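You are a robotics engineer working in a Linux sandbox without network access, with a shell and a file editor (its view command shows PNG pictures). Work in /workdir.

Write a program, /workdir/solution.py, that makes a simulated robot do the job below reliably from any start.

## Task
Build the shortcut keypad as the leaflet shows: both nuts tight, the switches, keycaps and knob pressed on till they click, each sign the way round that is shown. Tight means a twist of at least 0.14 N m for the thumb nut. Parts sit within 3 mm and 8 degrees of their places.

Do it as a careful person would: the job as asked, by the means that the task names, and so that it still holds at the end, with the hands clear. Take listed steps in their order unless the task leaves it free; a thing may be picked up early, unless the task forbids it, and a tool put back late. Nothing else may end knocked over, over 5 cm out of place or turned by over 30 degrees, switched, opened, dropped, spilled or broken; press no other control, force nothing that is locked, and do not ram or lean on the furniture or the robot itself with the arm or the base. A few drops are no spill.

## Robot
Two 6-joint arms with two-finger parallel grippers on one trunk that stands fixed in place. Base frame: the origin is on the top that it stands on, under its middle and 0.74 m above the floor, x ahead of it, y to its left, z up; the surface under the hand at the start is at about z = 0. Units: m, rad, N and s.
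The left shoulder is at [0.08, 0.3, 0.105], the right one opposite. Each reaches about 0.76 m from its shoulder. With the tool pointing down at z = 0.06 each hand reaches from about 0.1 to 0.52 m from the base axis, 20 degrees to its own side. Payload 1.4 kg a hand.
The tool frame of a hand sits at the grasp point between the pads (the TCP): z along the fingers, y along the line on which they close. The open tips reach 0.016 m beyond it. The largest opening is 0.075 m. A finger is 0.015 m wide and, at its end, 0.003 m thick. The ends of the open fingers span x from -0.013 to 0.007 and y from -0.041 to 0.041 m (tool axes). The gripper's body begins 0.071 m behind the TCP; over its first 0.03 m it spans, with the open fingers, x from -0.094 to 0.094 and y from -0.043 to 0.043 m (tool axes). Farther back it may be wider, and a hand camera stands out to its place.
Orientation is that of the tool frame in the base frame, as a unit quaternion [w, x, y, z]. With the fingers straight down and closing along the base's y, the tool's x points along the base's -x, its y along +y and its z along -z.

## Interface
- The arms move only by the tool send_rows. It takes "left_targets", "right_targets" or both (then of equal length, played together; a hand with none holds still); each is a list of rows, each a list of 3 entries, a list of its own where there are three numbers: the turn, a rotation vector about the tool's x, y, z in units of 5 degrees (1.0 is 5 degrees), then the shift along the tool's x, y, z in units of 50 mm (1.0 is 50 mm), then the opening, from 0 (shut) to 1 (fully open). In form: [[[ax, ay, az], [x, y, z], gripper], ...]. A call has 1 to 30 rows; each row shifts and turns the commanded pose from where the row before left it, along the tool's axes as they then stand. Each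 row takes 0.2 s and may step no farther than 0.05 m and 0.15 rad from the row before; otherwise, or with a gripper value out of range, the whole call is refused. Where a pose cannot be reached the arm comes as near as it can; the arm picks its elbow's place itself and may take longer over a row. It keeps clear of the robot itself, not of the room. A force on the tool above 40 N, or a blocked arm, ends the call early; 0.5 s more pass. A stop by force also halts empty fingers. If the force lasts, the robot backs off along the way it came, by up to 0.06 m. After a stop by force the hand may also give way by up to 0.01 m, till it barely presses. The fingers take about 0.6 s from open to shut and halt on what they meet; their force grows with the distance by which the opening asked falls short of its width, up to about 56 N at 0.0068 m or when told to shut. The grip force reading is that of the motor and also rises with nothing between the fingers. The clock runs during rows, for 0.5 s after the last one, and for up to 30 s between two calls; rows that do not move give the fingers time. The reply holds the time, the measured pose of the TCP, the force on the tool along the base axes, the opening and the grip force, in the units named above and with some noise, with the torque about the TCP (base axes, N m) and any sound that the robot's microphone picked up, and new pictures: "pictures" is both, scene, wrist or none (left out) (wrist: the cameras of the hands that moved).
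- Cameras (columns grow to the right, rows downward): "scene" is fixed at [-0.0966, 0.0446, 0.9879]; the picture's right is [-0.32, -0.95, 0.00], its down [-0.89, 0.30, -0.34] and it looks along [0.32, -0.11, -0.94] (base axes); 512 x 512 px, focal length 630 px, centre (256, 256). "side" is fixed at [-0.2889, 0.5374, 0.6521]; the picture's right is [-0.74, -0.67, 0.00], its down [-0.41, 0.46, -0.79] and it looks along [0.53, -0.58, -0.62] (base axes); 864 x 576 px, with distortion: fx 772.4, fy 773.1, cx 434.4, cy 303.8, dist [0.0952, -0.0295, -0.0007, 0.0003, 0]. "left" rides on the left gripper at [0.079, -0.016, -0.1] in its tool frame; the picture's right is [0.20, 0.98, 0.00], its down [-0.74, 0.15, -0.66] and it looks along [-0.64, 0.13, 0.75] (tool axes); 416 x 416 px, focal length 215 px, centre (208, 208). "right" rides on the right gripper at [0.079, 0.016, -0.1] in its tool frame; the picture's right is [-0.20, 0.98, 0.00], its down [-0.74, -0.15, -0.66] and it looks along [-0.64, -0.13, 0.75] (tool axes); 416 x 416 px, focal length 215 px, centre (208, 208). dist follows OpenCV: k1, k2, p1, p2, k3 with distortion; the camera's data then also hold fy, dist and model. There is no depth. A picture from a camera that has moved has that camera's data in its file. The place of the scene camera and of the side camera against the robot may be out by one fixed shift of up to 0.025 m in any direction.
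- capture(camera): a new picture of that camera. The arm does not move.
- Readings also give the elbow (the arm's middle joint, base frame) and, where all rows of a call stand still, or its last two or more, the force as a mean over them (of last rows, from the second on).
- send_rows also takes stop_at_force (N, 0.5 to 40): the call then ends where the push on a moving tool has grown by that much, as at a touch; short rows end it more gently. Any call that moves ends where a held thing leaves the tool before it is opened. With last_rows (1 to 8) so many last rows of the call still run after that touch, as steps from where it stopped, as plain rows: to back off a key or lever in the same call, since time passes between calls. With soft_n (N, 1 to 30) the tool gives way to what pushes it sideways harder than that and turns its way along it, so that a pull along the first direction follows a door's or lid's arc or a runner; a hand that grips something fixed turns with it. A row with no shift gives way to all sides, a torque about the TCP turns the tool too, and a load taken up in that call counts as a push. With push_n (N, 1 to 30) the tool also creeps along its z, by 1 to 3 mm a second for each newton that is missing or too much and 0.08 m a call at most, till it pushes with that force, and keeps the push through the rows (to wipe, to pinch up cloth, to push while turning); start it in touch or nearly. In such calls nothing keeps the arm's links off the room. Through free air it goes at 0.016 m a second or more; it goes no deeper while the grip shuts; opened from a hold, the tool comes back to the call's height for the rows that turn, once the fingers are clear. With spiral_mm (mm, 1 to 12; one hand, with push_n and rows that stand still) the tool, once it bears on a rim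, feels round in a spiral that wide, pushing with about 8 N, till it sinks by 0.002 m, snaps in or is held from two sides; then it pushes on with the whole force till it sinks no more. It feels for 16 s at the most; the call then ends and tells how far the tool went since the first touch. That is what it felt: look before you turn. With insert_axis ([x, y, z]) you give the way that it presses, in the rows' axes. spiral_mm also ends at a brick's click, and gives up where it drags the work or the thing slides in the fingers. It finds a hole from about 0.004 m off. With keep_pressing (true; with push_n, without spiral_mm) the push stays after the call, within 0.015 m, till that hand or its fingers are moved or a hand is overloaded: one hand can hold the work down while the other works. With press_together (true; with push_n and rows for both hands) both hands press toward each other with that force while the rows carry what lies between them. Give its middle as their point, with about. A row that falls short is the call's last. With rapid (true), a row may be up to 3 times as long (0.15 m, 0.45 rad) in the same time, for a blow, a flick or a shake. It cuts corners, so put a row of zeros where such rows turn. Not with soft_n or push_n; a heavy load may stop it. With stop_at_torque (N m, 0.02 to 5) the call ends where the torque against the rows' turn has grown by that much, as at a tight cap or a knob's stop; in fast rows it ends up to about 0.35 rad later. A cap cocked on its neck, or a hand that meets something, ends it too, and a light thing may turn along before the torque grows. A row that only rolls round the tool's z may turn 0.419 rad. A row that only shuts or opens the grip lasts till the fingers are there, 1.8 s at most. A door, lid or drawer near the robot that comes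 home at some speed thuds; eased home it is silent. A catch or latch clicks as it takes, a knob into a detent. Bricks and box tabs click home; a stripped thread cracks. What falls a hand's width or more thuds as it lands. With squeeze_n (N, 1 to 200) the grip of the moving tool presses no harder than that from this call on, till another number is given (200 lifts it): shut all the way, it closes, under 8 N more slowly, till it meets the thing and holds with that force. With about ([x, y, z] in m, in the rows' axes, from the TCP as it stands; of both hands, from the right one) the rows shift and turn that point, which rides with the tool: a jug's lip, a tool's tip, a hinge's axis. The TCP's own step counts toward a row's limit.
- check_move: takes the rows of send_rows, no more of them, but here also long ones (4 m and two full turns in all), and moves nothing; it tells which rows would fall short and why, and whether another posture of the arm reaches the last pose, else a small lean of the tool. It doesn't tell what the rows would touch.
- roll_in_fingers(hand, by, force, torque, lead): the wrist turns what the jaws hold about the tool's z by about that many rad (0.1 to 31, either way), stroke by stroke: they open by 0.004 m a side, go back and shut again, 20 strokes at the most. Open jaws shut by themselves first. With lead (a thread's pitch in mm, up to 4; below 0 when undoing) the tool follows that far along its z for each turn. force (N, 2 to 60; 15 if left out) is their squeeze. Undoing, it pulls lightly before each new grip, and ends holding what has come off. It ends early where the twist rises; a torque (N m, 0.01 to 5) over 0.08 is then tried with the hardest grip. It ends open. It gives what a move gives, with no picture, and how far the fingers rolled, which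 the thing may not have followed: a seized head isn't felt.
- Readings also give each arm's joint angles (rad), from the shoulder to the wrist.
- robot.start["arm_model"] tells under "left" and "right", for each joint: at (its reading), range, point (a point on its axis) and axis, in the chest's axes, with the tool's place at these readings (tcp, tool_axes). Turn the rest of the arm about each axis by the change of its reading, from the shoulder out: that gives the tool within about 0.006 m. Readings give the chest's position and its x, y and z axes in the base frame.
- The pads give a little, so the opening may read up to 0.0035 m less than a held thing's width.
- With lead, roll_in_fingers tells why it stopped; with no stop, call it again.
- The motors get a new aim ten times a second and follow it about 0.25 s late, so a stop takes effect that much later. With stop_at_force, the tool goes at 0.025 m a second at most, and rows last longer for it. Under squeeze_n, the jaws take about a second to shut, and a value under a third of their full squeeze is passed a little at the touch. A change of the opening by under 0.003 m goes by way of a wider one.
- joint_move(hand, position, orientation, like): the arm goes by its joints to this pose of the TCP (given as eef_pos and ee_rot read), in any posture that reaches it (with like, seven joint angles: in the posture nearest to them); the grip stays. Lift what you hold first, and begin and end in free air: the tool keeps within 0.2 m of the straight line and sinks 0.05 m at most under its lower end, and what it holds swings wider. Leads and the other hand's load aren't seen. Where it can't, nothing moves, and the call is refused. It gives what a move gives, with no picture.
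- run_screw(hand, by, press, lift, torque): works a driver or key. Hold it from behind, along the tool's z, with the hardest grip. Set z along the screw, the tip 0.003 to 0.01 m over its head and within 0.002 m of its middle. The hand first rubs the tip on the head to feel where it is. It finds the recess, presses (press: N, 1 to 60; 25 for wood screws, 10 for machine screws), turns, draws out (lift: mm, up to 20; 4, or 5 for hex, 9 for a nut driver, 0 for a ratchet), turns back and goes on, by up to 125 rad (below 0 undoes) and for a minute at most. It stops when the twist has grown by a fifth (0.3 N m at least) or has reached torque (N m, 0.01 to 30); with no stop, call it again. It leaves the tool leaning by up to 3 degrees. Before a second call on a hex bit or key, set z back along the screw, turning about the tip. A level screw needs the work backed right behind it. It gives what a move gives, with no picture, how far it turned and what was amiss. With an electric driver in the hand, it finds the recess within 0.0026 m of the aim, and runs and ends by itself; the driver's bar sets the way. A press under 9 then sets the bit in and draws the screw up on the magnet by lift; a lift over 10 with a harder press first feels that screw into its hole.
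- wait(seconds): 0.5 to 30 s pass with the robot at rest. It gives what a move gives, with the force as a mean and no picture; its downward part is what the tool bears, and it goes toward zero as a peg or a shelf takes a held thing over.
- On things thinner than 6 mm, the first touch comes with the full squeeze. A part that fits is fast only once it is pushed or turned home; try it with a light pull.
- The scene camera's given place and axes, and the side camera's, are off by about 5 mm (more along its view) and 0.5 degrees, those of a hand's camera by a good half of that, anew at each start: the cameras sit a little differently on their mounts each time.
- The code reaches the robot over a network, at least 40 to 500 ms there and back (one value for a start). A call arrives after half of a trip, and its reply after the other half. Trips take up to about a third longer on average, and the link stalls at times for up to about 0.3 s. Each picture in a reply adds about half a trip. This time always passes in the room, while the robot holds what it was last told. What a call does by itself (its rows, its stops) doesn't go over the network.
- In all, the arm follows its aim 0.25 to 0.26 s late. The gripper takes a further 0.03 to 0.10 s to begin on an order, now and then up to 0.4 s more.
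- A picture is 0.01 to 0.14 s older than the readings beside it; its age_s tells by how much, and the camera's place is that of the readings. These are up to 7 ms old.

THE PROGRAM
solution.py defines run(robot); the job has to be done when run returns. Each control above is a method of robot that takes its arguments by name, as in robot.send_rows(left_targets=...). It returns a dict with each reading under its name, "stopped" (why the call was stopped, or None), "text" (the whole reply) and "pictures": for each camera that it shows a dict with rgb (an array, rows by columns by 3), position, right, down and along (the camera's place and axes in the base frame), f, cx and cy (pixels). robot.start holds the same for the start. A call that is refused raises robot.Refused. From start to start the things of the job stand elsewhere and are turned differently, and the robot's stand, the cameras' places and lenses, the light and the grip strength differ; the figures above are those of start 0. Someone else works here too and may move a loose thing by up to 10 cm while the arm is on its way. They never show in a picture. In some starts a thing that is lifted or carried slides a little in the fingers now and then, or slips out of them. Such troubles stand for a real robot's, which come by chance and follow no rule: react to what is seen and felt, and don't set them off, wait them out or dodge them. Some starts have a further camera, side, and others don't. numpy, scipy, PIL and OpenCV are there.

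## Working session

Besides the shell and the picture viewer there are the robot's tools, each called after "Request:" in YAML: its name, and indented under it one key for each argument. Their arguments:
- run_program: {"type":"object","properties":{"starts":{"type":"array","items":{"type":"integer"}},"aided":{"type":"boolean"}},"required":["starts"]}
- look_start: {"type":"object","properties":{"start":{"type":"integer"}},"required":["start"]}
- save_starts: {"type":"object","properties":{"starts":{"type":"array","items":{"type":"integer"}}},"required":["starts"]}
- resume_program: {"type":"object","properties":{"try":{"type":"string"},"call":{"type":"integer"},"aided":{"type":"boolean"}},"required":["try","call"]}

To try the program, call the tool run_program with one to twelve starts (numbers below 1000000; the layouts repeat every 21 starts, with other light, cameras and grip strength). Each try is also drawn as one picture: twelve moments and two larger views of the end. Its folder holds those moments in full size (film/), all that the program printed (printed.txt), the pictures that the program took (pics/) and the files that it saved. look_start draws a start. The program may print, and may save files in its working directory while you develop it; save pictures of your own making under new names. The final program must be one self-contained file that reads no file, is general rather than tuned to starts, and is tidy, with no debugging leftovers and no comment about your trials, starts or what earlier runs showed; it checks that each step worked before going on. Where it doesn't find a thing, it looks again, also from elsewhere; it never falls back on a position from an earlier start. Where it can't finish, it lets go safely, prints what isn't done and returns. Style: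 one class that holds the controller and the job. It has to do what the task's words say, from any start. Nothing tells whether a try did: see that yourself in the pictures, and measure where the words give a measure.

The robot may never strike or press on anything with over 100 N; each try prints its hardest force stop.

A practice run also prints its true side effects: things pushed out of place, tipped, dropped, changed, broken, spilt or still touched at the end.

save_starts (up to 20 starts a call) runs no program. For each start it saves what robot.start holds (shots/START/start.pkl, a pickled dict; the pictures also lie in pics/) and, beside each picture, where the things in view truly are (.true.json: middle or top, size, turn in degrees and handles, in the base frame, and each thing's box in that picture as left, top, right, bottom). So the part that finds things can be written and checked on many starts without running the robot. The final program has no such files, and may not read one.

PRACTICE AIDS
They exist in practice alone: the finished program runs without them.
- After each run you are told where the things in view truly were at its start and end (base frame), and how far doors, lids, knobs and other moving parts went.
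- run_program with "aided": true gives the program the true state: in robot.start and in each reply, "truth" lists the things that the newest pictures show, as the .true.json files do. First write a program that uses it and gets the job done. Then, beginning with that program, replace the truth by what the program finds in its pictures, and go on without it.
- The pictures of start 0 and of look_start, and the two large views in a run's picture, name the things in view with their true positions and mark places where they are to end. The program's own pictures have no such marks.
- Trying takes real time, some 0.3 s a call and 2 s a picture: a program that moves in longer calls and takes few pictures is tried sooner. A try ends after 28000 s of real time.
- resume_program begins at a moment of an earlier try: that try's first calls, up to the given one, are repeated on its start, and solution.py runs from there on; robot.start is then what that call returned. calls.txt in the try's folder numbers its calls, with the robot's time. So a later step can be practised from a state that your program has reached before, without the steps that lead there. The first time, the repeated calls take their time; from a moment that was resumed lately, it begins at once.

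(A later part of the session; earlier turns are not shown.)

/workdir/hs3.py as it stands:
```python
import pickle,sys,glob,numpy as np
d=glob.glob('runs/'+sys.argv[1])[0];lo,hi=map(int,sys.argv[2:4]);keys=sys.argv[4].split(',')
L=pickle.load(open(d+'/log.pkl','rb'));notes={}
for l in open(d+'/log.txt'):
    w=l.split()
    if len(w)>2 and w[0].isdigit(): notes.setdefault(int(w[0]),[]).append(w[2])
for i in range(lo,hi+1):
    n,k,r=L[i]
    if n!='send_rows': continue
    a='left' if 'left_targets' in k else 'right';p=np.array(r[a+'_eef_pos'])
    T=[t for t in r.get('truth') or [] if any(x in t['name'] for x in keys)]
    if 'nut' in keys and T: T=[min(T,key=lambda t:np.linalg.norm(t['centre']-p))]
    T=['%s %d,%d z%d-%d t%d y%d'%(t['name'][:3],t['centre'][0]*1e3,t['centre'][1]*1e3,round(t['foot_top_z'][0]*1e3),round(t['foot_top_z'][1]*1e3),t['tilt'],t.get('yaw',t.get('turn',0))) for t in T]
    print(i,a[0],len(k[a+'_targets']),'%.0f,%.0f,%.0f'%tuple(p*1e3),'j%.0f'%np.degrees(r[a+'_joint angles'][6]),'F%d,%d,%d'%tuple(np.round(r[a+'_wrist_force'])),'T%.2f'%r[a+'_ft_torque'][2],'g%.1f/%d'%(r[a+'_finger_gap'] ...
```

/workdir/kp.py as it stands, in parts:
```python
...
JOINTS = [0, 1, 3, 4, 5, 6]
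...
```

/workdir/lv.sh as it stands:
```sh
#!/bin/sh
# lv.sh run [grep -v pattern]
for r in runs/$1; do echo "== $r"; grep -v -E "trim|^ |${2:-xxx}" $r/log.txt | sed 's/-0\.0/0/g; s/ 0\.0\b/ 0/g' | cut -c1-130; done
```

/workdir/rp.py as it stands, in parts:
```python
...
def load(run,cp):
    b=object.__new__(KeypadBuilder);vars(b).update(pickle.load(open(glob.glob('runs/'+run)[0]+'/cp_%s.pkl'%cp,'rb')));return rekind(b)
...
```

```bash
cd /workdir; ./lv.sh 058_start117 'stroke|keypad|bear|studs' | sed -n '/checkpoint red/,/checkpoint green/p' | cut -c1-150;  ./lv.sh 058_start115 'stroke|keypad|bear|studs' | sed -n '/checkpoint second/,/checkpoint blue/p;/checkpoint green/,$p' | cut -c1-150
```

```text
373 628s checkpoint red switch
375 628s plan red switch True left True 4.6 0.00 2 [267.7 172.3]
380 635s descend -0.52 4.0 6.9
383 640s confirm red switch 0.40 [-1.2 -0.4 -0.3] 0 #43 | z0-16 t0
388 644s descend -5.9 4.0 11.0
393 650s before 0.34 [2.5 0.6 0 0 0 1.2] #44
394 651s MISHAP the left arm was stopped: stopped in row 1 (left hand): the held thing left the tool; the commanded pose is no ['s
406 669s located red switch 0.39 [191.8 247.4 -0.1] 0 | z0-16 t0
409 669s plan red switch True left True 4.7 0.00 3 [268.4 172.0]
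413 680s descend -0.24 4.0 3.8
416 688s confirm red switch 0.44 [-0.9 0.1 -0.2] 0 #46 | z0-16 t0
420 692s descend -6.0 4.0 11.7
423 695s before 0.39 [-0.4 -0.6 -0.1 0 0 -0.5] #47
424 697s gap 3.1 [0.3 0.8 0.5] | z0-16 t2
424 697s MISHAP the fingers missed the red switch ['snap'] | z0-16 t2 [195.0 244.0]
437 720s located red switch 0.35 [193.5 246.4 0] 0 | z0-16 t0
440 720s plan red switch True left True 8.5 4.0 3 [269.2 172.7]
448 737s descend -0.23 6.5 5.6
451 741s confirm red switch 0.45 [-0.6 -0.5 -0.2] 0 #49 | z0-16 t0
456 746s descend -6.1 4.0 13.8
459 749s before 0.36 [0.6 1.5 -0.1 0 0 -1.3] #50
460 751s MISHAP the left arm was stopped: stopped in row 1 (left hand): the held thing left the tool; the commanded pose is no ['s
472 774s located red switch 0.29 [196.1 246.3 -0.1] 0 | z0-16 t0
475 774s plan red switch True left True 8.6 4.0 3 [268.6 172.4]
482 790s descend 09 4.0 4.5
485 797s confirm red switch 0.46 [-0.6 0.4 -0.4] 0 #52 | z0-16 t0
490 802s descend -6.1 4.0 12.1
494 807s before 0.38 [-0.6 -0.4 -0.1 0 0 1.8] #53
495 809s gap 2.5 [1.6 1.3 -0.2] | z0-16 t3
495 809s MISHAP the fingers missed the red switch ['snap'] | z0-16 t3 [201.0 242.0]
508 831s located red switch 0.28 [199.5 245.8 0] 0 | z0-16 t0
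511 831s plan red switch True left True 8.4 4.0 3 [268.6 172.5]
518 846s descend 0.13 4.0 3.6
521 849s confirm red switch 0.46 [-0.8 -1.1 -0.1] 0 #55 | z0-16 t0
525 854s descend -2.3 4.0 6.1
528 857s before 0.38 [1.7 1.1 -0.1 0 0 -2.5] #56
529 859s gap 14.4 [2.1 -0.8 0.9] | z0-16 t0
532 862s load 0.33 [-0.6 0.5 1.2 -0.2 -0.2 -0.1] #57 | z56-72 t1
540 871s aligned [-0.4 -0.4 4.7 -1.0 1.3 -0.1] | z28-46 t6
545 879s eased [0.4 -0.3 0.2 -0.1 -0.1 0.1] tool [0.4 0.3] ['snap'] | z20-35 t1
547 881s left ['snap'] | z20-35 t0
547 881s checkpoint green switch
197 345s checkpoint second nut
207 350s plan second nut True right False 10.9 6.0 8 [240.0 -140.0]
210 359s confirm second nut 0.39 [2.3 -0.3 0.7] 0 #23 | z0-13 t0
215 364s descend -4.5 4.0 5.7
219 368s before 0.39 [-0.9 0.2 0 0 0 -0.3] #24
220 370s gap 8.4 [1.2 -4.8 4.0] | z-2-22 t63
220 370s MISHAP the fingers missed the second nut [] | z-2-22 t63 [117.0 256.0]
235 397s located second nut 0.37 [115.1 247.3 0] 0 | z25-38 t0
260 405s plan second nut True right False 11.9 7.0 23 [240.0 -140.0]
263 416s confirm second nut 0.38 [4.2 -0.1 0.6] 0 #25 | z0-13 t0
270 422s descend -5.2 4.0 4.8
277 429s before 0.42 [-1.0 0.4 -0.1 0 0 0.6] #26
278 430s gap 20.7 [3.2 -6.6 2.8] | z0-13 t1
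287 441s plan second nut True right True 0.48 0.00 2 [250.6 2.1]
293 449s descend -2.7 4.0 6.3
296 453s confirm second nut 0.31 [-1.8 -3.1 0.1] 0 #28 | z0-13 t0
300 457s descend -3.8 4.0 8.9
302 459s before 0.39 [-0.4 -0.4 -0.3 0 0 0.6] #29
303 460s gap 20.6 [-0.1 0.6 1.1] | z0-13 t0
306 462s MISHAP the second nut slipped out of the fingers [] | z0-13 t0 [233.0 -143.0]
318 483s located second nut 0.43 [235.0 -143.0 -0.1] 0 | z0-13 t0
320 483s plan second nut True right True 0.45 0.00 2 [250.9 2.6]
326 498s descend -0.26 4.0 5.2
329 501s confirm second nut 0.27 [-0.5 -1.0 0] 0 #31 | z0-13 t0
333 505s descend -4.1 4.0 8.3
336 508s before 0.36 [-0.2 0.4 -0.3 0 0 0.8] #32
337 510s gap 20.6 [0.9 0.9 0.1] | z0-14 t1
340 513s load 0.27 [-0.2 0.2 0.3 -0.1 -0.2 0] #33 | z52-65 t1
343 516s aligned [0.7 0.2 4.4 0.9 -0.2 0.6] | z41-54 t1
344 518s descend 6.9 4.0 0.60
344 518s sunk [-0.7 0.1 -7.0 -0.2 1.0 0.6] | z30-43 t0
346 520s eased [-0.5 0.6 0.2 0.2 0.8 0.2] tool [0.8 0] [] | z30-43 t0
348 523s left [] | z30-43 t0
349 523s window right 35 6.3
356 533s descend 01 6.5 4.1
422 654s draw [0.0 13.0 6.0 18.0 21.0 29.0 29.0 33.0] 19.6
424 656s checkpoint yellow switch
428 661s plan yellow switch True left True 4.1 0.00 2 [251.2 107.0]
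433 671s descend 1.8 4.0 4.3
436 674s confirm yellow switch 0.47 [-0.7 0.3 0.1] 0 #38 | z0-16 t0
440 678s descend -4.1 4.0 9.4
443 681s before 0.44 [-0.9 -0.1 -0.3 0 0 -0.8] #39
444 683s gap 2.7 [-0.6 -0.6 0.3] | z0-16 t3
444 683s MISHAP the fingers missed the yellow switch [] | z0-16 t3 [220.0 243.0]
456 704s located yellow switch 0.45 [218.9 244.0 -0.1] 0 | z0-16 t0
458 704s plan yellow switch True left True 4.2 0.00 2 [252.4 110.3]
465 718s descend -0.19 4.0 5.8
468 724s confirm yellow switch 0.46 [-1.0 1.0 0] 0 #41 | z0-16 t0
472 728s descend -1.5 4.0 5.8
476 732s before 0.43 [-0.9 0.5 -0.1 0 0 0] #42
477 734s gap 14.6 [0.0 -1.4 0] | z0-16 t0
480 740s load 0.35 [-0.5 0 0.4 0 0.1 0.1] #43 | z57-73 t2
485 745s aligned [0.4 0.2 5.3 1.4 -1.3 -0.3] | z29-47 t8
490 753s eased [0.1 1.1 -0.3 -0.2 -0.1 0.1] tool [-0.1 1.1] ['snap'] | z19-36 t2
492 756s left ['snap'] | z20-35 t0
492 756s checkpoint blue switch
574 847s checkpoint green switch
582 847s plan green switch True left False 12.2 2.5 9 [340.0 0]
584 853s confirm green switch 0.45 [-1.1 2.1 -0.3] 0 #58 | z0-16 t0
594 853s plan green switch True left False 12.6 3.0 10 [340.0 0]
596 859s confirm green switch 0.49 [0.2 -2.7 -0.2] 0 #59 | z0-16 t0
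600 863s descend -2.3 4.0 9.9
603 866s before 0.46 [-0.8 0.3 -0.3 0 0 0.7] #60
604 868s gap 2.8 [-0.3 3.4 1.4] | z0-18 t12
604 868s MISHAP the fingers missed the green switch ['snap'] | z0-18 t12 [150.0 340.0]
617 890s located green switch 0.36 [144.7 340.1 0] 0 | z0-16 t0
627 890s plan green switch True left False 13.7 4.0 11 [340.0 0]
630 902s confirm green switch 0.47 [-1.7 1.0 -0.2] 0 #61 | z0-16 t0
634 906s descend -1.8 4.0 8.1
638 910s before 0.44 [-3.0 -0.3 0 0 0 2.3] #62
639 912s gap 2.9 [-2.2 3.2 1.6] | z-1-19 t19
639 912s MISHAP the fingers missed the green switch ['snap'] | z-1-19 t19 [145.0 340.0]
652 934s located green switch 0.31 [139.5 339.7 -0.1] 0 | z0-16 t0
667 934s plan green switch True left False 15.3 5.5 17 [340.0 0]
670 949s confirm green switch 0.45 [-1.4 1.2 -0.2] 0 #63 | z0-16 t0
675 954s descend -2.2 4.0 9.0
678 957s before 0.42 [-2.9 -0.1 0 0 0 3.8] #64
679 959s gap 2.4 [-3.3 3.1 0.4] | z0-19 t18
679 959s MISHAP the fingers missed the green switch ['snap'] | z0-19 t18 [139.0 340.0]
692 981s located green switch 0.29 [134.4 339.2 -0.1] 0 | z0-16 t0
705 981s plan green switch True left False 15.4 5.5 13 [340.0 0]
707 994s confirm green switch 0.46 [-2.0 1.7 0] 1 #65 | z0-16 t0
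710 994s plan green switch False left False 12.0 7.2 3 [340.0 -7.5]
712 998s confirm green switch 0.45 [0.3 0.6 -0.1] 1 #66 | z0-16 t0
718 1004s descend -12.5 4.0 24.9
718 1004s MISHAP the fingers do not come down beside the green switch ['snap'] | z0-16 t0 [137.0 339.0]
731 1026s located green switch 0.32 [253.7 84.3 11.9] 1 | z0-16 t0
735 1033s plan green switch False right False 17.1 4.2 2 [234.7 -134.7]
737 1039s confirm green switch 0.14 [-0.7 -0.9 -0.1] 1 #67 | z0-16 t0
749 1061s located green switch 0.38 [251.5 60.4 11.9] 1 | z0-16 t0
753 1071s plan green switch False right False 17.2 4.2 2 [234.7 -134.7]
755 1077s confirm green switch 0.12 [1.4 7.7 0] 0 #68 | z0-16 t0
769 1102s located green switch 0.30 [251.4 60.3 12.0] 1 | z0-16 t0
773 1113s plan green switch False left False 19.1 0.00 2 [340.0 0]
775 1118s confirm green switch 0.25 [1.9 -4.7 0] 0 #69 | z0-16 t0
777 1118s plan green switch True left True 11.5 0.00 2 [250.9 87.0]
783 1126s descend 0.21 6.5 5.5
786 1129s confirm green switch 0.27 [-0.2 1.9 -0.1] 1 #71 | z0-16 t0
790 1136s plan green switch False right False 19.0 0.00 2 [240.0 -140.0]
792 1142s confirm green switch 0.19 [0.9 4.1 -0.2] 1 #72 | z0-16 t0
796 1151s plan green switch False left False 19.0 0.00 2 [340.0 0]
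798 1156s confirm green switch 0.24 [-1.1 -4.9 0] 1 #73 | z0-16 t0
802 1161s descend -15.0 4.0 17.7
802 1161s MISHAP the fingers do not come down beside the green switch ['snap'] | z0-16 t0 [137.0 339.0]
816 1180s located green switch 0.30 [252.4 84.9 12.0] 1 | z0-16 t0
818 1180s plan green switch False right False 19.8 4.2 2 [234.7 -134.7]
820 1189s confirm green switch 0.15 [9.9 -3.4 -0.1] 0 #74 | z0-16 t0
832 1212s located green switch 0.28 [253.0 60.7 11.9] 1 | z0-16 t0
836 1220s plan green switch False right False 16.3 4.2 2 [234.7 -134.7]
838 1226s confirm green switch 0.15 [9.9 0.1 0.1] 0 #75 | z0-16 t0
852 1251s located green switch 0.28 [252.7 85.4 12.1] 1 | z0-16 t0
856 1262s plan green switch False left False 17.6 4.2 2 [334.7 -5.3]
858 1267s confirm green switch 0.01 [0.8 -1.6 0.2] 0 #76 | z0-16 t0
868 1281s located green switch 0.25 [252.9 61.4 12.1] 1 | z0-16 t0
868 1281s STUCK the green switch could not be fitted
870 1290s FAILED
```

```bash
cd /workdir; python hs3.py 058_start117 383 394 red; python hs3.py 058_start117 416 424 red; python hs3.py 058_start117 521 529 red; python hs3.py 058_start115 436 444 yellow;  python hs3.py 058_start115 468 477 yellow; python hs3.py 058_start115 596 604 green; grep -A8 "^416 " runs/058_start117/log.txt | cut -c1-150
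```

```text
383 l 9 195,244,54 j-73 F0,0,0 T-0.01 g30.6/0   red 192,245 z0-16 t0 y68 confirm
385 l 1 192,241,34 j-73 F1,1,0 T-0.01 g30.6/0   red 192,245 z0-16 t0 y68 trim
386 l 1 190,242,36 j-73 F1,0,0 T0.02 g30.6/0   red 192,245 z0-16 t0 y68 trim
387 l 2 189,243,24 j-73 F-1,0,0 T0.01 g30.6/0   red 192,245 z0-16 t0 y68 
388 l 5 186,247,17 j-73 F-2,-1,11 T-0.01 g30.3/0   red 192,245 z0-16 t0 y68 descend
389 l 4 192,242,28 j-72 F-1,0,0 T0.01 g30.3/0   red 192,245 z0-16 t0 y68 trim
390 l 1 193,246,28 j-72 F0,-1,1 T0.03 g30.3/0   red 192,245 z0-16 t0 y68 trim
391 l 1 192,247,27 j-72 F1,0,0 T-0.03 g30.3/0   red 192,245 z0-16 t0 y68 trim
392 l 1 191,248,26 j-72 F0,0,-1 T0.03 g30.3/0   red 192,245 z0-16 t0 y68 trim
393 l 2 191,247,25 j-72 F0,0,0 T0.00 g30.3/0   red 192,245 z0-16 t0 y68 before
394 l 1 193,248,28 j-72 F0,0,2 T0.02 g2.8/59  STOP red 194,245 z0-16 t1 y69 MISHAP
416 l 26 195,242,57 j74 F1,1,0 T-0.02 g30.5/0   red 194,245 z0-16 t0 y69 confirm
418 l 1 195,242,36 j79 F0,0,0 T-0.01 g30.5/0   red 194,245 z0-16 t0 y69 trim
419 l 1 195,243,24 j79 F0,0,0 T0.00 g30.5/0   red 194,245 z0-16 t0 y69 
420 l 5 191,243,18 j78 F-1,2,12 T0.05 g30.4/0   red 194,245 z0-16 t0 y69 descend
421 l 4 198,242,28 j79 F1,-1,0 T0.01 g30.9/0   red 194,245 z0-16 t0 y69 trim
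422 l 1 195,240,28 j79 F1,0,0 T-0.02 g30.9/0   red 194,245 z0-16 t0 y69 trim
423 l 2 195,240,28 j79 F0,1,-1 T0.00 g30.9/0   red 194,245 z0-16 t0 y69 before
424 l 1 194,239,29 j79 F0,1,1 T-0.04 g3.1/37   red 195,244 z0-16 t2 y72 gap,MISHAP
521 l 8 200,241,55 j-70 F-1,0,1 T-0.01 g30.9/0   red 201,243 z0-16 t0 y72 confirm
523 l 1 200,243,35 j-69 F0,0,1 T-0.03 g30.9/0   red 201,243 z0-16 t0 y72 trim
524 l 2 200,242,24 j-69 F0,1,0 T-0.01 g30.9/0   red 201,243 z0-16 t0 y72 
525 l 5 197,244,17 j-69 F-2,0,6 T-0.06 g30.8/0   red 201,243 z0-16 t0 y72 descend
526 l 3 200,241,24 j-69 F0,0,1 T-0.02 g31.0/0   red 201,243 z0-16 t0 y72 trim
527 l 1 200,243,24 j-69 F0,1,-1 T-0.07 g31.0/0   red 201,243 z0-16 t0 y72 trim
528 l 2 200,243,24 j-69 F-1,1,0 T0.00 g31.0/0   red 201,243 z0-16 t0 y72 before
529 l 1 200,243,23 j-69 F-1,0,0 T0.00 g14.4/39   red 201,243 z0-16 t0 y74 gap
436 l 9 222,239,56 j-36 F0,0,0 T-0.02 g30.6/0   yel 219,242 z0-16 t0 y117 confirm
438 l 1 221,241,35 j-35 F0,0,2 T0.04 g30.6/0   yel 219,242 z0-16 t0 y117 trim
439 l 1 222,240,26 j-35 F0,-1,0 T-0.01 g30.6/0   yel 219,242 z0-16 t0 y117 
440 l 5 218,242,17 j-35 F-1,-2,9 T-0.06 g30.1/0   yel 219,242 z0-16 t0 y117 descend
441 l 4 223,240,26 j-35 F0,0,-1 T-0.01 g30.5/0   yel 219,242 z0-16 t0 y117 trim
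442 l 1 220,241,26 j-35 F0,0,0 T-0.02 g30.5/0   yel 219,242 z0-16 t0 y117 trim
443 l 2 220,241,26 j-35 F1,0,0 T0.01 g30.5/0   yel 219,242 z0-16 t0 y117 before
444 l 1 220,242,29 j-35 F1,0,3 T-0.03 g2.7/52   yel 220,243 z0-16 t3 y118 gap,MISHAP
468 l 21 220,241,58 j39 F0,0,1 T-0.02 g30.7/0   yel 220,243 z0-16 t0 y118 confirm
470 l 1 218,243,36 j38 F0,-2,1 T-0.01 g30.7/0   yel 220,243 z0-16 t0 y118 trim
471 l 2 218,242,23 j39 F-1,1,1 T-0.02 g30.7/0   yel 220,243 z0-16 t0 y118 
472 l 5 213,243,16 j38 F0,1,6 T0.00 g30.7/0   yel 220,243 z0-16 t0 y118 descend
473 l 3 217,243,23 j38 F1,-1,0 T0.03 g30.7/0   yel 220,243 z0-16 t0 y118 trim
474 l 1 216,243,21 j38 F-1,0,-1 T0.02 g30.7/0   yel 220,243 z0-16 t0 y118 trim
475 l 1 218,242,22 j37 F0,0,0 T0.01 g30.7/0   yel 220,243 z0-16 t0 y118 trim
476 l 2 218,242,22 j37 F0,1,0 T0.00 g30.7/0   yel 220,243 z0-16 t0 y118 before
477 l 1 218,242,22 j37 F0,1,0 T0.03 g14.6/37   yel 220,244 z0-16 t0 y117 gap
596 l 9 162,346,58 j-79 F0,1,1 T0.03 g30.9/0   gre 151,341 z0-16 t0 y16 confirm
598 l 1 156,343,35 j-78 F0,0,1 T0.00 g30.9/0   gre 151,341 z0-16 t0 y16 trim
599 l 1 152,343,24 j-78 F-1,0,1 T-0.01 g30.9/0   gre 151,341 z0-16 t0 y16 
600 l 4 148,343,20 j-78 F1,-2,10 T-0.02 g30.4/0   gre 151,341 z0-16 t0 y16 descend
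601 l 3 154,344,25 j-79 F1,-1,0 T-0.02 g30.6/0   gre 151,341 z0-16 t0 y16 trim
602 l 1 152,344,25 j-79 F2,0,0 T0.01 g30.6/0   gre 151,341 z0-16 t0 y16 trim
603 l 2 152,344,24 j-79 F0,0,1 T-0.02 g30.6/0   gre 151,341 z0-16 t0 y16 before
604 l 1 153,344,28 j-79 F1,-1,5 T0.00 g2.8/52   gre 150,340 z0-18 t12 y14 gap,MISHAP
416 688s confirm red switch 0.44 [-0.9 0.1 -0.2] 0 #46 | z0-16 t0
418 689s   trim [-1.1 1.6 6.2] 0.12 [0.0 -0.0 0.0 0.0 0.0 0.0] [-8.0 2.1 7.6 -1.5 4.1 3.0]
420 692s descend -6.0 4.0 11.7
421 694s   trim [-4.3 -1.8 -3.7] 4.2 [15.0 -34.0 19.3 0.0 0.0 0.0] [-4.2 -8.5 2.1 -2.3 2.8 -3.2]
422 694s   trim [-0.9 0.3 13.3] -0.50 [0.0 0.0 0.0 0.0 0.0 0.0] [1.7 -10.1 8.2 -0.1 1.2 -1.0]
423 695s before 0.39 [-0.4 -0.6 -0.1 -0.0 -0.0 -0.5] #47
424 697s gap 3.1 [0.3 0.8 0.5] | z0-16 t2
424 697s MISHAP the fingers missed the red switch ['snap'] | z0-16 t2 [195.0 244.0]
437 720s located red switch 0.35 [193.5 246.4 -0.0] 0 | z0-16 t0
```

```bash
cd /workdir; ./lv.sh 058_start111 'stroke|keypad|bear|studs' | sed -n '/checkpoint second/,$p' | cut -c1-140;  ./lv.sh 058_start124 'stroke|keypad|bear|studs' | sed -n '/checkpoint orange/,$p' | cut -c1-140
```

```text
224 392s checkpoint second nut
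254 401s plan second nut True left False 13.3 4.2 30 [220.0 120.0]
256 410s confirm second nut 0.40 [-1.9 -1.6 0] 0 #25 | z0-13 t0
261 415s descend -10.0 4.0 15.4
261 415s MISHAP the fingers do not come down beside the second nut [] | z0-13 t0 [134.0 327.0]
274 439s located second nut 0.38 [272.8 40.1 12.1] 0 | z0-13 t0
278 449s plan second nut True right True 9.4 0.00 2 [262.3 -140.3]
285 460s descend -1.4 4.0 4.6
288 464s confirm second nut 0.21 [-1.6 7.5 0.1] 2 #27 | z25-38 t0
292 473s plan second nut False left False 19.3 7.2 2 [220.0 115.5]
294 478s confirm second nut 0.44 [-3.0 0.2 0.2] 0 #28 | z25-38 t0
298 484s plan second nut True right True 9.4 0.00 2 [260.8 -140.7]
302 491s descend -0.44 4.0 3.8
305 496s confirm second nut 0.36 [7.3 -5.6 -0.1] 2 #30 | z25-38 t0
309 504s plan second nut False left False 22.3 0.00 2 [200.0 120.0]
311 509s confirm second nut 0.20 [-1.2 8.0 0.1] 2 #31 | z25-38 t0
317 516s descend -12.3 4.0 10.9
317 516s MISHAP the fingers do not come down beside the second nut [] | z25-38 t0 [277.0 49.0]
391 623s located second nut 0.33 [125.1 326.8 0] 0 | z25-38 t0
426 638s plan second nut True left False 14.0 7.0 35 [220.0 120.0]
428 650s confirm second nut 0.37 [-1.2 -1.3 0.2] 0 #32 | z0-13 t0
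432 654s descend -1.7 4.0 6.3
435 658s before 0.34 [-0.4 0.6 0 0 0 0] #33
436 660s gap 0.00 [-0.9 5.3 4.5] | z0-13 t0
436 660s MISHAP the fingers missed the second nut [] | z0-13 t0 [123.0 307.0]
449 683s located second nut 0.37 [114.8 306.6 -0.1] 0 | z0-13 t0
466 683s plan second nut True left False 21.2 7.2 19 [200.0 120.0]
468 700s confirm second nut 0.39 [-3.2 0.6 0.2] 0 #34 | z0-13 t0
472 705s MISHAP the left arm was stopped: stopped in row 4 (left hand): the force on the tool passed its limit at 41 N (the re [] 
485 729s located second nut 0.33 [114.4 306.2 0] 0 | z0-13 t0
500 729s plan second nut True left False 21.1 7.2 17 [220.0 120.0]
502 745s confirm second nut 0.37 [-2.8 0 0.2] 0 #35 | z0-13 t0
506 750s short? ["row 4 (row 4: the arm would meet the robot's body; short by 0.007 m and 0.07 rad)"]
506 750s descend -16.3 4.0 28.1
506 750s MISHAP the fingers do not come down beside the second nut [] | z0-13 t0 [123.0 307.0]
513 754s short? ["row 1 (row 1: the arm would meet the robot's body; short by 0.017 m and 0 rad)"]
518 755s short? ["row 1 (row 1: the arm would meet the robot's body; short by 0.02 m and 0.017 rad)"]
526 776s located second nut 0.35 [272.8 39.9 12.1] 0 | z0-13 t0
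530 786s plan second nut True right True 9.0 0.00 2 [260.8 -139.7]
538 799s descend -0.32 6.5 3.5
541 803s confirm second nut 0.20 [-1.5 6.8 0] 1 #37 | z25-38 t0
543 803s plan second nut False right False 15.9 4.2 2 [360.0 -109.8]
545 808s confirm second nut 0.06 [-1.0 3.9 -0.1] 1 #38 | z25-38 t0
619 920s located second nut 0.29 [114.2 306.5 -0.1] 0 | z25-38 t0
643 934s plan second nut True left False 21.8 8.5 25 [220.0 120.0]
645 942s confirm second nut 0.41 [-2.6 1.1 0.3] 0 #39 | z0-13 t0
650 947s short? ["row 3 (row 3: the arm would meet the robot's body; short by 0.006 m and 0.07 rad)"]
651 948s short? ["row 2 (row 2: the arm would meet the robot's body; short by 0.008 m and 0.07 rad)"]
652 949s short? ["row 2 (row 2: the arm would meet the robot's body; short by 0.009 m and 0.087 rad)"]
652 949s descend -1.7 9.0 3.9
655 952s before 0.31 [-0.1 0 -0.1 0 0 0.3] #40
656 954s gap 0.00 [-7.2 -8.1 -0.5] | z0-13 t0
656 954s MISHAP the fingers missed the second nut [] | z0-13 t0 [117.0 321.0]
663 959s short? ["row 1 (row 1: the arm would meet the robot's body; short by 0.017 m and 0 rad)"]
668 960s short? ["row 1 (row 1: the arm would meet the robot's body; short by 0.02 m and 0.035 rad)"]
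673 962s short? ["row 1 (row 1: the arm would meet the robot's body; short by 0.019 m and 0.035 rad)"]
679 981s located second nut 0.38 [107.9 321.4 0] 0 | z0-13 t0
687 981s plan second nut True left False 21.1 7.2 8 [220.0 120.0]
689 996s confirm second nut 0.37 [-2.4 -0.3 0.3] 0 #41 | z0-13 t0
694 1001s short? ["row 3 (row 3: the arm would meet the robot's body; short by 0.004 m and 0.052 rad)"]
694 1001s descend -11.7 4.0 17.5
694 1001s MISHAP the fingers do not come down beside the second nut [] | z0-13 t0 [117.0 322.0]
710 1027s located second nut 0.33 [108.0 321.8 0] 0 | z0-13 t0
728 1027s plan second nut True left False 21.9 8.5 20 [220.0 120.0]
730 1045s confirm second nut 0.44 [-3.3 -0.2 0.3] 0 #42 | z0-13 t0
734 1049s short? ["row 3 (row 3: the arm would meet the robot's body; short by 0.01 m and 0.105 rad)"]
735 1050s short? ["row 2 (row 2: the arm would meet the robot's body; short by 0.006 m and 0.07 rad)"]
736 1051s short? ["row 2 (row 2: the arm would meet the robot's body; short by 0.01 m and 0.105 rad)"]
737 1052s short? ["row 2 (row 2: the arm would meet the robot's body; short by 0.006 m and 0.07 rad)"]
738 1053s short? ["row 2 (row 2: the arm would meet the robot's body; short by 0.008 m and 0.087 rad)"]
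739 1057s short? ['row 14 (row 14: joint 2 at its end (1 is at the shoulder); short by 0.012 m and 0.14 rad)']
740 1058s short? ['row 1 (row 1: joint 2 at its end (1 is at the shoulder); short by 0.012 m and 0.14 rad)']
741 1058s short? ['row 1 (row 1: joint 2 at its end (1 is at the shoulder); short by 0.008 m and 0.087 rad)']
742 1059s short? ['row 1 (row 1: joint 2 at its end (1 is at the shoulder); short by 0.012 m and 0.122 rad)']
743 1060s short? ['row 1 (row 1: joint 2 at its end (1 is at the shoulder); short by 0.012 m and 0.14 rad)']
744 1061s short? ['row 1 (row 1: joint 2 at its end (1 is at the shoulder); short by 0.012 m and 0.14 rad)']
744 1061s MISHAP the robot refused a move: row 1 steps farther than a row can; nothing moved [] | z0-13 t0 [117.0 322.0]
744 1061s STUCK the second nut could not be fitted
749 1064s short? ["row 5 (row 5: the arm would meet the robot's body; short by 0.014 m and 0.07 rad)"]
750 1065s short? ["row 1 (row 1: the arm would meet the robot's body; short by 0.021 m and 0.105 rad)"]
750 1065s FAILED
912 1279s checkpoint orange keycap
918 1279s plan orange keycap True right False 21.3 7.0 6 [320.0 40.0]
920 1285s confirm orange keycap 0.48 [-3.1 0.2 0.1] 0 #101 | z0-11 t0
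925 1288s descend -2.4 4.0 9.5
931 1294s before 0.47 [0.3 -0.7 0 0 0 -0.4] #102
932 1295s gap 0.00 [-1.0 -4.0 4.9] | z0-11 t0
932 1295s MISHAP the fingers missed the orange keycap ['snap'] | z0-11 t0 [120.0 -300.0]
945 1317s located orange keycap 0.52 [100.6 -301.5 0] 0 | z0-11 t0
947 1317s plan orange keycap True right False 30.7 7.2 2 [320.0 40.0]
949 1328s confirm orange keycap 0.56 [-4.1 -1.4 0] 0 #103 | z0-11 t0
953 1334s short? ["row 13 (row 13: the arm can't take that pose from this posture; short by 0.01 m and 0.105 rad)"]
955 1342s descend -2.9 6.5 17.4
958 1345s before 0.55 [1.4 -2.7 -0.2 0 0 -0.6] #104
959 1347s MISHAP the right arm was stopped: stopped in row 1 (right hand): the force on the tool passed its limit at 40 N (the  ['
972 1369s located orange keycap 0.44 [100.2 -300.5 -0.1] 0 | z0-11 t0
979 1369s plan orange keycap True right False 32.1 8.5 7 [320.0 40.0]
981 1383s confirm orange keycap 0.55 [-3.7 -3.4 -0.3] 0 #105 | z0-11 t0
986 1387s short? ["row 2 (row 2: the arm would meet the robot's body; short by 0.005 m and 0.052 rad)"]
986 1387s descend -3.0 4.0 5.6
990 1391s before 0.51 [-0.3 -0.5 0.1 0 0 0.8] #106
991 1392s gap 0.10 [-3.6 6.5 1.4] | z0-11 t0
991 1392s MISHAP the fingers missed the orange keycap ['snap'] | z0-11 t0 [110.0 -311.0]
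998 1395s short? ["row 1 (row 1: the arm would meet the robot's body; short by 0.035 m and 0.017 rad)"]
1003 1396s short? ["row 1 (row 1: the arm would meet the robot's body; short by 0.038 m and 0.017 rad)"]
1008 1398s short? ["row 1 (row 1: the arm would meet the robot's body; short by 0.037 m and 0.017 rad)"]
1014 1416s located orange keycap 0.53 [87.0 -314.3 0.3] 0 | z0-11 t0
1051 1429s STUCK no hand can reach the orange keycap
1051 1429s FAILED
```

View /workdir/runs/058_start111/film.png

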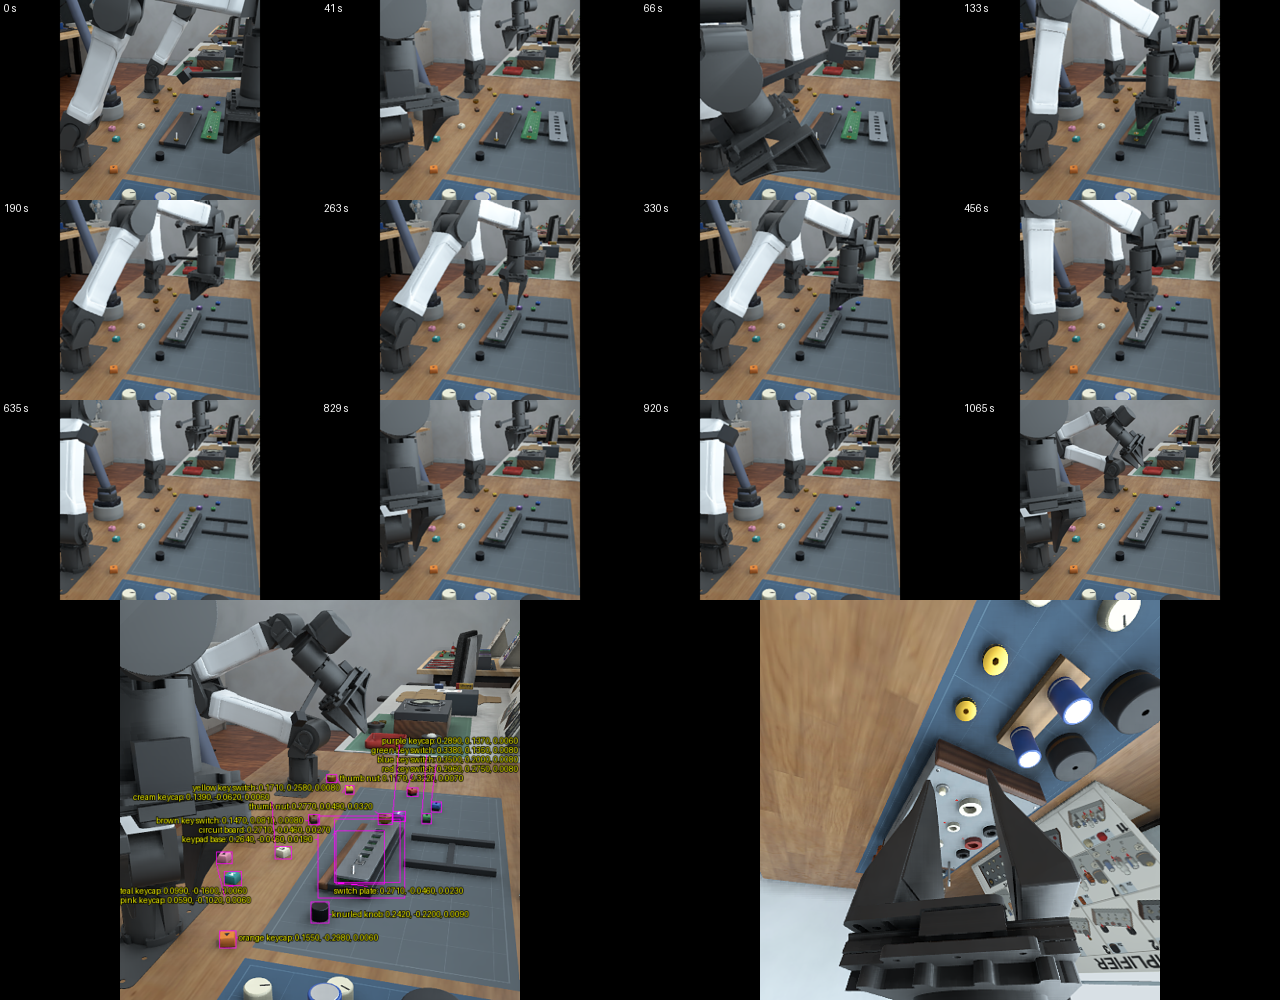

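```bash
cd /workdir; python hs3.py 058_start111 256 263 nut; python hs3.py 058_start111 428 437 nut; python hs3.py 058_start124 920 933 orange; python - <<'EOF'
from dv import *
for run,idx,a in(('058_start111',(256,260,261,431,435),'left'),('058_start124',(924,931),'right'),('058_start115',(214,219,277),'right')):
    L=pickle.load(open('runs/'+run+'/log.pkl','rb'))
    for i in idx:
        r=L[i][2];w,x,y,z=r[a+'_ee_rot'];R=Rotation.from_quat([x,y,z,w]).as_matrix();print(run,i,np.round(R[:,0],2).tolist(),np.round(R[:,1],2).tolist(),np.round(R[:,2],2).tolist(),np.round(np.array(r[a+'_joint angles'])[JOINTS],2).tolist())
print(L[0][2]['arm_model']['left'])
EOF
```

```text
256 l 9 152,352,44 j6 F0,0,0 T-0.03 g37.1/0   thu 134,327 z0-13 t0 y157 confirm
258 l 1 142,341,27 j7 F0,1,-1 T-0.02 g37.1/0   thu 134,327 z0-13 t0 y157 trim
259 l 1 138,338,26 j7 F-1,0,1 T-0.03 g37.1/0   thu 134,327 z0-13 t0 y157 trim
260 l 1 137,337,18 j7 F1,0,0 T-0.02 g37.1/0   thu 134,327 z0-13 t0 y157 
261 l 4 132,333,20 j7 F0,5,15 T0.55 g36.8/0   thu 134,327 z0-13 t0 y157 descend,MISHAP
262 l 1 133,333,21 j7 F0,0,0 T0.01 g37.1/0   thu 134,327 z0-13 t0 y157 
263 l 2 147,343,39 j7 F0,0,-1 T-0.02 g37.1/0   thu 134,327 z0-13 t0 y157 
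428 l 16 151,338,54 j-51 F0,0,0 T0.03 g37.1/0   thu 134,327 z0-13 t0 y157 confirm
430 l 1 142,332,35 j-50 F0,0,0 T-0.07 g37.1/0   thu 134,327 z0-13 t0 y157 trim
431 l 2 138,331,23 j-50 F-1,-1,2 T0.03 g37.1/0   thu 134,327 z0-13 t0 y157 
432 l 3 137,331,22 j-50 F1,0,6 T-0.05 g36.8/0   thu 134,327 z0-13 t0 y157 descend
433 l 2 140,332,22 j-50 F0,0,0 T0.01 g37.1/0   thu 134,327 z0-13 t0 y157 trim
434 l 1 135,331,23 j-50 F1,0,0 T0.05 g37.1/0   thu 134,327 z0-13 t0 y157 trim
435 l 2 135,331,23 j-50 F1,0,0 T-0.03 g37.1/0   thu 134,327 z0-13 t0 y157 before
436 l 1 134,332,24 j-51 F0,0,0 T0.00 g0.0/18   thu 123,307 z0-13 t0 y-85 gap,MISHAP
437 l 1 134,332,24 j-51 F1,0,0 T0.03 g32.0/0   thu 123,307 z0-13 t0 y-85 
920 r 16 159,-304,47 j-52 F1,1,1 T-0.01 g32.9/0   ora 140,-306 z0-11 t0 y-122 confirm
922 r 1 148,-302,28 j-51 F1,0,0 T0.03 g32.9/0   ora 140,-306 z0-11 t0 y-122 trim
923 r 1 146,-301,27 j-51 F0,0,1 T-0.01 g32.9/0   ora 140,-306 z0-11 t0 y-122 trim
924 r 1 142,-301,19 j-51 F1,-1,0 T0.05 g32.9/0   ora 140,-306 z0-11 t0 y-122 
925 r 3 142,-301,17 j-51 F4,2,10 T0.01 g32.8/0   ora 140,-306 z0-11 t0 y-122 descend
926 r 2 143,-301,18 j-51 F2,0,2 T0.01 g33.1/0   ora 140,-306 z0-11 t0 y-122 trim
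927 r 1 143,-302,17 j-51 F1,0,3 T0.00 g33.1/0   ora 140,-306 z0-11 t0 y-122 trim
928 r 1 142,-301,17 j-51 F1,0,4 T0.02 g33.1/0   ora 140,-306 z0-11 t0 y-122 trim
929 r 1 142,-301,17 j-51 F3,2,5 T-0.01 g33.1/0   ora 140,-306 z0-11 t0 y-122 trim
930 r 1 142,-301,17 j-51 F4,1,7 T0.04 g33.1/0   ora 140,-306 z0-11 t0 y-122 trim
931 r 2 142,-301,17 j-51 F4,0,5 T0.02 g33.1/0   ora 140,-306 z0-11 t0 y-122 before
932 r 1 135,-302,18 j-51 F0,0,1 T-0.02 g0.0/24   ora 120,-300 z0-11 t0 y-127 gap,MISHAP
933 r 1 134,-303,16 j-51 F-1,-1,0 T-0.01 g28.1/0   ora 120,-300 z0-11 t0 y-127 
058_start111 256 [-0.6, -0.58, 0.55] [-0.68, 0.73, 0.01] [-0.41, -0.37, -0.84] [-0.64, 0.18, 2.24, 1.3, 1.52, 0.1]
058_start111 260 [-0.6, -0.58, 0.55] [-0.69, 0.72, 0.02] [-0.41, -0.37, -0.83] [-0.63, 0.18, 2.38, 1.17, 1.51, 0.12]
058_start111 261 [-0.53, -0.54, 0.65] [-0.69, 0.72, 0.03] [-0.49, -0.44, -0.76] [-0.63, 0.29, 2.35, 1.22, 1.51, 0.12]
058_start111 431 [-0.73, 0.65, 0.2] [0.56, 0.74, -0.37] [-0.39, -0.16, -0.91] [-0.17, -0.1, 2.47, 1.19, 1.47, -0.88]
058_start111 435 [-0.73, 0.65, 0.21] [0.55, 0.74, -0.39] [-0.41, -0.17, -0.9] [-0.17, -0.08, 2.47, 1.2, 1.48, -0.88]
058_start124 924 [-0.54, -0.83, 0.12] [-0.75, 0.55, 0.37] [-0.37, 0.11, -0.92] [0.1, -0.15, 2.51, 1.16, 1.42, -0.89]
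058_start124 931 [-0.53, -0.83, 0.17] [-0.72, 0.55, 0.42] [-0.44, 0.1, -0.89] [0.1, -0.05, 2.47, 1.17, 1.42, -0.89]
058_start115 214 [-1.0, -0.04, 0.01] [-0.04, 0.93, 0.36] [-0.03, 0.36, -0.93] [1.33, 0.8, 1.19, 0.8, 1.46, 1.31]
058_start115 219 [-1.0, -0.05, 0.02] [-0.04, 0.93, 0.36] [-0.04, 0.36, -0.93] [1.34, 0.81, 1.17, 0.81, 1.45, 1.31]
058_start115 277 [-0.98, -0.06, -0.19] [-0.13, 0.93, 0.35] [0.16, 0.37, -0.92] [1.4, 0.78, 1.2, 0.76, 1.67, 1.28]
{'at': [0.00977, 0.44384, 0.0, 1.2884, 1.42227, 1.56329, 0.00873], 'range': [[-2.58309, 3.01942], [-1.53589, 2.05949], [0.0, 0.0], [0.03491, 3.05433], [-1.53589, 1.53589], [0.03491, 3.10669], [-2.05949, 2.05949]], 'point': [[0.06, 0.3, -0.0409], [0.08, 0.2998, 0.0], [0.08, 0.2998, 0.0], [0.1934, 0.2987, 0.2385], [0.4448, 0.2962, 0.2583], [0.4833, 0.2958, 0.1838], [0.4434, 0.296, 0.149]], 'axis': [[0.0, 0.0, -1.0], [0.0098, 1.0, 0.0], [0.0, 0.0, 0.0], [0.0098, 1.0, 0.0], [0.0098, 1.0, 0.0], [0.9999, -0.0098, -0.0128], [0.0129, 0.0074, 0.9999]], 'slides': [False, False, False, False, False, False, False], 'tcp': [0.3977, 0.2951, 0.0186], 'tool_axes': [[-0.9999, 0.0011, 0.0129], [0.001, 1.0, -0.0074], [-0.0129, -0.0074, -0.9999]]}
```

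```bash
cd /workdir; ./lv.sh 058_start113 'stroke|keypad|bear|studs' | sed -n '/checkpoint second/,$p' | cut -c1-140 | head -40;  ./lv.sh 058_start108 'stroke|keypad|studs' | sed -n '1,/checkpoint first/p' | cut -c1-140; python hs3.py 058_start108 55 72 board
```

```text
305 498s checkpoint second nut
314 506s plan second nut True left False 6.0 0.00 7 [280.0 80.0]
316 510s confirm second nut 0.30 [-0.6 0.9 -0.2] 0 #38 | z0-13 t0
321 515s descend -3.7 4.0 11.2
324 518s before 0.32 [-1.6 0.3 -0.2 0 0 -1.5] #39
325 520s gap 19.6 [2.3 0.3 0.1] | z0-13 t0
328 524s MISHAP the second nut slipped out of the fingers [] | z0-13 t0 [134.0 215.0]
340 544s located second nut 0.45 [142.0 213.2 0.2] 0 | z25-38 t0
346 544s plan second nut True left False 6.2 0.00 6 [280.0 80.0]
348 553s confirm second nut 0.25 [-0.1 2.7 0.2] 2 #40 | z0-13 t0
350 553s plan second nut False left False 6.2 4.2 2 [283.2 76.8]
352 558s confirm second nut 0.47 [-5.1 -0.5 0.5] 0 #41 | z0-13 t0
368 558s plan second nut True left False 7.2 1.0 16 [280.0 80.0]
370 567s confirm second nut 0.31 [2.1 -0.1 0.2] 2 #42 | z0-13 t0
372 567s plan second nut False left False 6.2 4.2 2 [283.2 76.8]
374 571s confirm second nut 0.46 [-1.8 0.3 0.5] 0 #43 | z0-13 t0
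391 571s plan second nut True left False 7.2 1.0 17 [280.0 80.0]
393 580s confirm second nut 0.25 [1.3 -0.3 -0.1] 2 #44 | z0-13 t0
395 580s plan second nut False left False 6.2 4.2 2 [283.2 76.8]
397 585s confirm second nut 0.46 [-1.2 0.3 0.4] 0 #45 | z0-13 t0
414 585s plan second nut True left False 7.2 1.0 17 [280.0 80.0]
416 596s confirm second nut 0.23 [1.9 -0.2 0] 2 #46 | z0-13 t0
418 596s plan second nut False left False 6.2 4.2 2 [283.2 76.8]
420 600s confirm second nut 0.44 [-2.1 0.4 0.3] 0 #47 | z0-13 t0
436 600s plan second nut True left False 7.2 1.0 16 [280.0 80.0]
438 610s confirm second nut 0.28 [2.3 -0.3 -0.1] 2 #48 | z0-13 t0
440 610s plan second nut False left False 6.2 4.2 2 [283.2 76.8]
442 615s confirm second nut 0.44 [-2.1 0.4 0.3] 0 #49 | z0-13 t0
458 615s plan second nut True left False 7.2 1.0 16 [280.0 80.0]
460 625s confirm second nut 0.27 [2.1 -0.6 0] 2 #50 | z0-13 t0
462 625s plan second nut False left False 6.2 4.2 2 [283.2 76.8]
464 629s confirm second nut 0.47 [-1.9 0.5 0.4] 0 #51 | z0-13 t0
480 629s plan second nut True left False 7.2 1.0 16 [280.0 80.0]
482 639s confirm second nut 0.25 [1.3 -0.4 0] 2 #52 | z0-13 t0
484 639s plan second nut False left False 6.2 4.2 2 [283.2 76.8]
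486 644s confirm second nut 0.43 [-1.2 0.2 0.1] 0 #53 | z0-13 t0
503 644s plan second nut True left False 7.2 1.0 17 [280.0 80.0]
505 654s confirm second nut 0.33 [1.3 0 -0.3] 2 #54 | z0-13 t0
507 654s plan second nut False left False 6.2 4.2 2 [283.2 76.8]
509 659s confirm second nut 0.48 [-1.5 0.1 0.3] 0 #55 | z0-13 t0
== runs/058_start108
30 72s checkpoint board
32 72s plan board True left True 3.0 1.0 2 [218.8 -12.4]
39 122s confirm board 0.49 [0.2 -0.7 -0.4] 0 #3 | z0-18 t0
43 126s descend -0.25 4.0 5.3
45 128s before 0.49 [0.1 0 -0.2 -0.2 -0.1 0] #4
46 129s gap 10.8 [0.7 -0.4 -1.7] | z0-18 t0
50 139s load 0.52 [0.9 0.3 0.1 1.1 0.9 0] #5 | z56-77 t1
57 146s aligned [0.5 -0.1 6.1 0.2 -1.1 -0.5] | z43-62 t1
58 148s descend 6.8 4.0 0.80
58 148s sunk [-0.7 -0.5 -6.9 -0.3 0.6 -0.7] | z30-56 t2
59 149s bear 1 [0.2 0.3 1.8 0.1 0.1 -0.4] 2.4
59 149s load 0.52 [0.0 0.1 0 2.7 0.4 0.3] #6 | z27-56 t3
59 149s ends [-95.7 2.8 36.4 94.0 0.4 26.9] | z27-56 t3
61 158s bear 1 [0.2 0.7 2.0 0.4 0.2 -0.2] 2.6
61 158s load 0.52 [0.0 0 -0.2 2.6 0 -0.1] #7 | z27-56 t3
61 158s ends [-95.7 7.4 36.5 93.9 0.2 27.0] | z27-56 t3
63 167s bear 1 [0.1 0.8 1.6 0.6 0.7 -0.3] 1.9
63 167s load 0.52 [0.0 -0.1 -0.6 2.8 0 0] #8 | z25-56 t4
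63 167s ends [-95.4 14.4 37.4 93.7 0.4 25.7] | z25-56 t4
65 176s bear 1 [-0.5 1.7 0 0.4 0.5 -0.6] 0.20
65 176s load 0.50 [0.1 -0.1 -1.0 -3.4 0 -0.2] #9 | z18-46 t3
65 176s ends [-94.4 23.9 18.5 93.9 0 28.2] | z18-46 t3
66 178s bear 5 [-0.6 -0.2 -0.5 -0.7 -0.3 -0.1] 5.0
66 178s load 0.51 [0.1 0 -0.9 0.2 0 0.1] #10 | z17-37 t1
66 178s ends [-95.3 23.6 17.4 93.2 -0.1 17.9] | z17-37 t1
67 181s bear 0.50 [2.3 -0.2 0.7 -0.2 -0.3 -0.4] 0.50
68 182s eased [0.2 12.7 1.1 -0.6 -0.1 -7.7] tool [0 -0.7] [] | z17-37 t1
70 184s left [] | z11-41 t10
70 184s checkpoint plate
75 193s plan plate True right True 3.3 0.00 2 [218.0 -12.8]
80 203s confirm plate 0.71 [0.4 0.3 -1.0] 0 #14 | z10-14 t0
85 207s before 0.71 [-0.9 -0.2 0 0.4 0 -0.1] #15
86 209s gap 47.7 [-0.6 -0.6 0.1] | z10-14 t0
89 213s load 0.57 [0.1 0.1 0.2 -0.7 0.7 -0.4] #16 | z46-54 t1
100 223s aligned [-0.3 -0.4 4.4 -0.7 -0.4 0.2] | z38-45 t2
102 226s descend 2.2 6.5 4.0
102 226s sunk [-1.5 -0.6 -2.6 -0.6 1.4 0.3] | z26-43 t4
104 228s load 0.62 [0.1 0 0 0 -1.6 0] #17 | z33-47 t3
111 235s aligned [1.0 -0.8 7.4 -1.1 -0.9 0.2] | z40-49 t3
113 238s descend 2.5 6.5 4.4
113 238s sunk [-2.0 -1.1 -3.0 -0.5 1.2 0.3] | z25-43 t4
114 240s bear 1 [1.6 0.1 4.6 -0.8 -0.1 0.4] 7.0
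114 240s load 0.65 [0.2 0 0.1 0.3 -5.1 0.1] #18 | z18-43 t6
114 240s ends [94.3 2.2 38.2 -95.0 -0.2 21.3] | z18-43 t6
116 248s bear 1 [0.1 0 4.5 -0.9 0.2 0.1] 5.3
116 248s load 0.65 [0.6 -0.1 0.3 0 -4.9 0] #19 | z18-43 t6
116 248s ends [94.3 2.5 38.2 -95.0 -0.1 21.3] | z18-43 t6
118 257s bear 1 [-0.7 0.1 -1.3 0 0.4 -0.5] 0.70
118 257s load 0.62 [0.6 -0.1 0.2 0.6 0.1 -0.1] #20 | z23-29 t1
118 257s ends [95.3 0.2 26.2 -94.7 0.1 25.2] | z23-29 t1
119 259s bear 6 [-0.1 0.8 3.2 -0.5 0.2 0] 8.5
119 259s load 0.61 [0.6 -0.1 0.2 0 -0.7 0] #21 | z21-29 t1
119 259s ends [95.4 -0.5 25.4 -94.6 -0.7 22.4] | z21-29 t1
120 261s bear 0.50 [-1.7 1.0 0.5 0.2 0.3 -0.1] 2.6
121 262s eased [-0.4 0.2 4.0 -0.8 0.9 0] tool [0.4 0.2] [] | z21-30 t2
123 265s left [] | z16-32 t6
123 265s checkpoint first nut
55 l 1 222,-82,69 j-106 F0,0,0 T0.05 g10.8/38   cir 224,-15 z44-64 t0 y-88 trim
56 l 1 222,-81,69 j-106 F1,1,1 T-0.03 g10.8/39   cir 224,-15 z44-63 t0 y-88 trim
57 l 1 221,-80,67 j-106 F0,-1,0 T-0.03 g10.8/38   cir 223,-14 z43-62 t1 y-88 trim,aligned
58 l 6 221,-79,55 j-106 F0,1,1 T0.07 g10.8/39   cir 223,-13 z30-56 t2 y-88 descend,sunk
59 l 5 222,-78,53 j-106 F0,-2,2 T0.09 g10.9/39   cir 223,-13 z27-56 t3 y-88 bear,load,ends
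60 l 29 223,-78,52 j-108 F1,0,1 T-0.03 g10.9/39   cir 226,-13 z26-56 t3 y-90 
61 l 5 223,-78,53 j-108 F0,-3,3 T0.09 g11.2/35   cir 226,-13 z27-56 t3 y-90 bear,load,ends
62 l 29 224,-78,51 j-110 F1,-2,1 T-0.09 g11.3/36   cir 229,-13 z25-56 t4 y-92 
63 l 5 224,-77,52 j-111 F0,-2,2 T0.09 g11.3/35   cir 229,-13 z25-56 t4 y-92 bear,load,ends
64 l 29 225,-77,50 j-113 F0,-1,1 T-0.33 g10.6/34   cir 234,-12 z17-45 t3 y-95 
65 l 5 226,-76,51 j-114 F0,-1,0 T0.04 g10.7/35   cir 234,-12 z18-46 t3 y-95 bear,load,ends
66 l 9 224,-77,42 j-114 F-1,0,5 T0.01 g10.7/35   cir 234,-13 z17-37 t1 y-95 bear,load,ends
67 l 9 224,-79,43 j-115 F1,1,0 T0.07 g10.7/35   cir 234,-13 z17-37 t1 y-95 bear
68 l 1 226,-77,43 j-115 F0,0,-1 T0.09 g10.6/34   cir 234,-13 z17-37 t1 y-95 eased
69 l 1 228,-77,44 j-115 F-1,0,0 T0.00 g20.9/0   cir 235,-13 z15-38 t4 y-95 
70 l 2 228,-73,64 j-116 F0,0,0 T0.00 g20.9/0   cir 236,-13 z11-41 t10 y-95 left,checkpoint
72 l 24 319,400,158 j-34 F0,-1,-1 T-0.03 g20.9/0   cir 236,-13 z11-41 t10 y-95 
```

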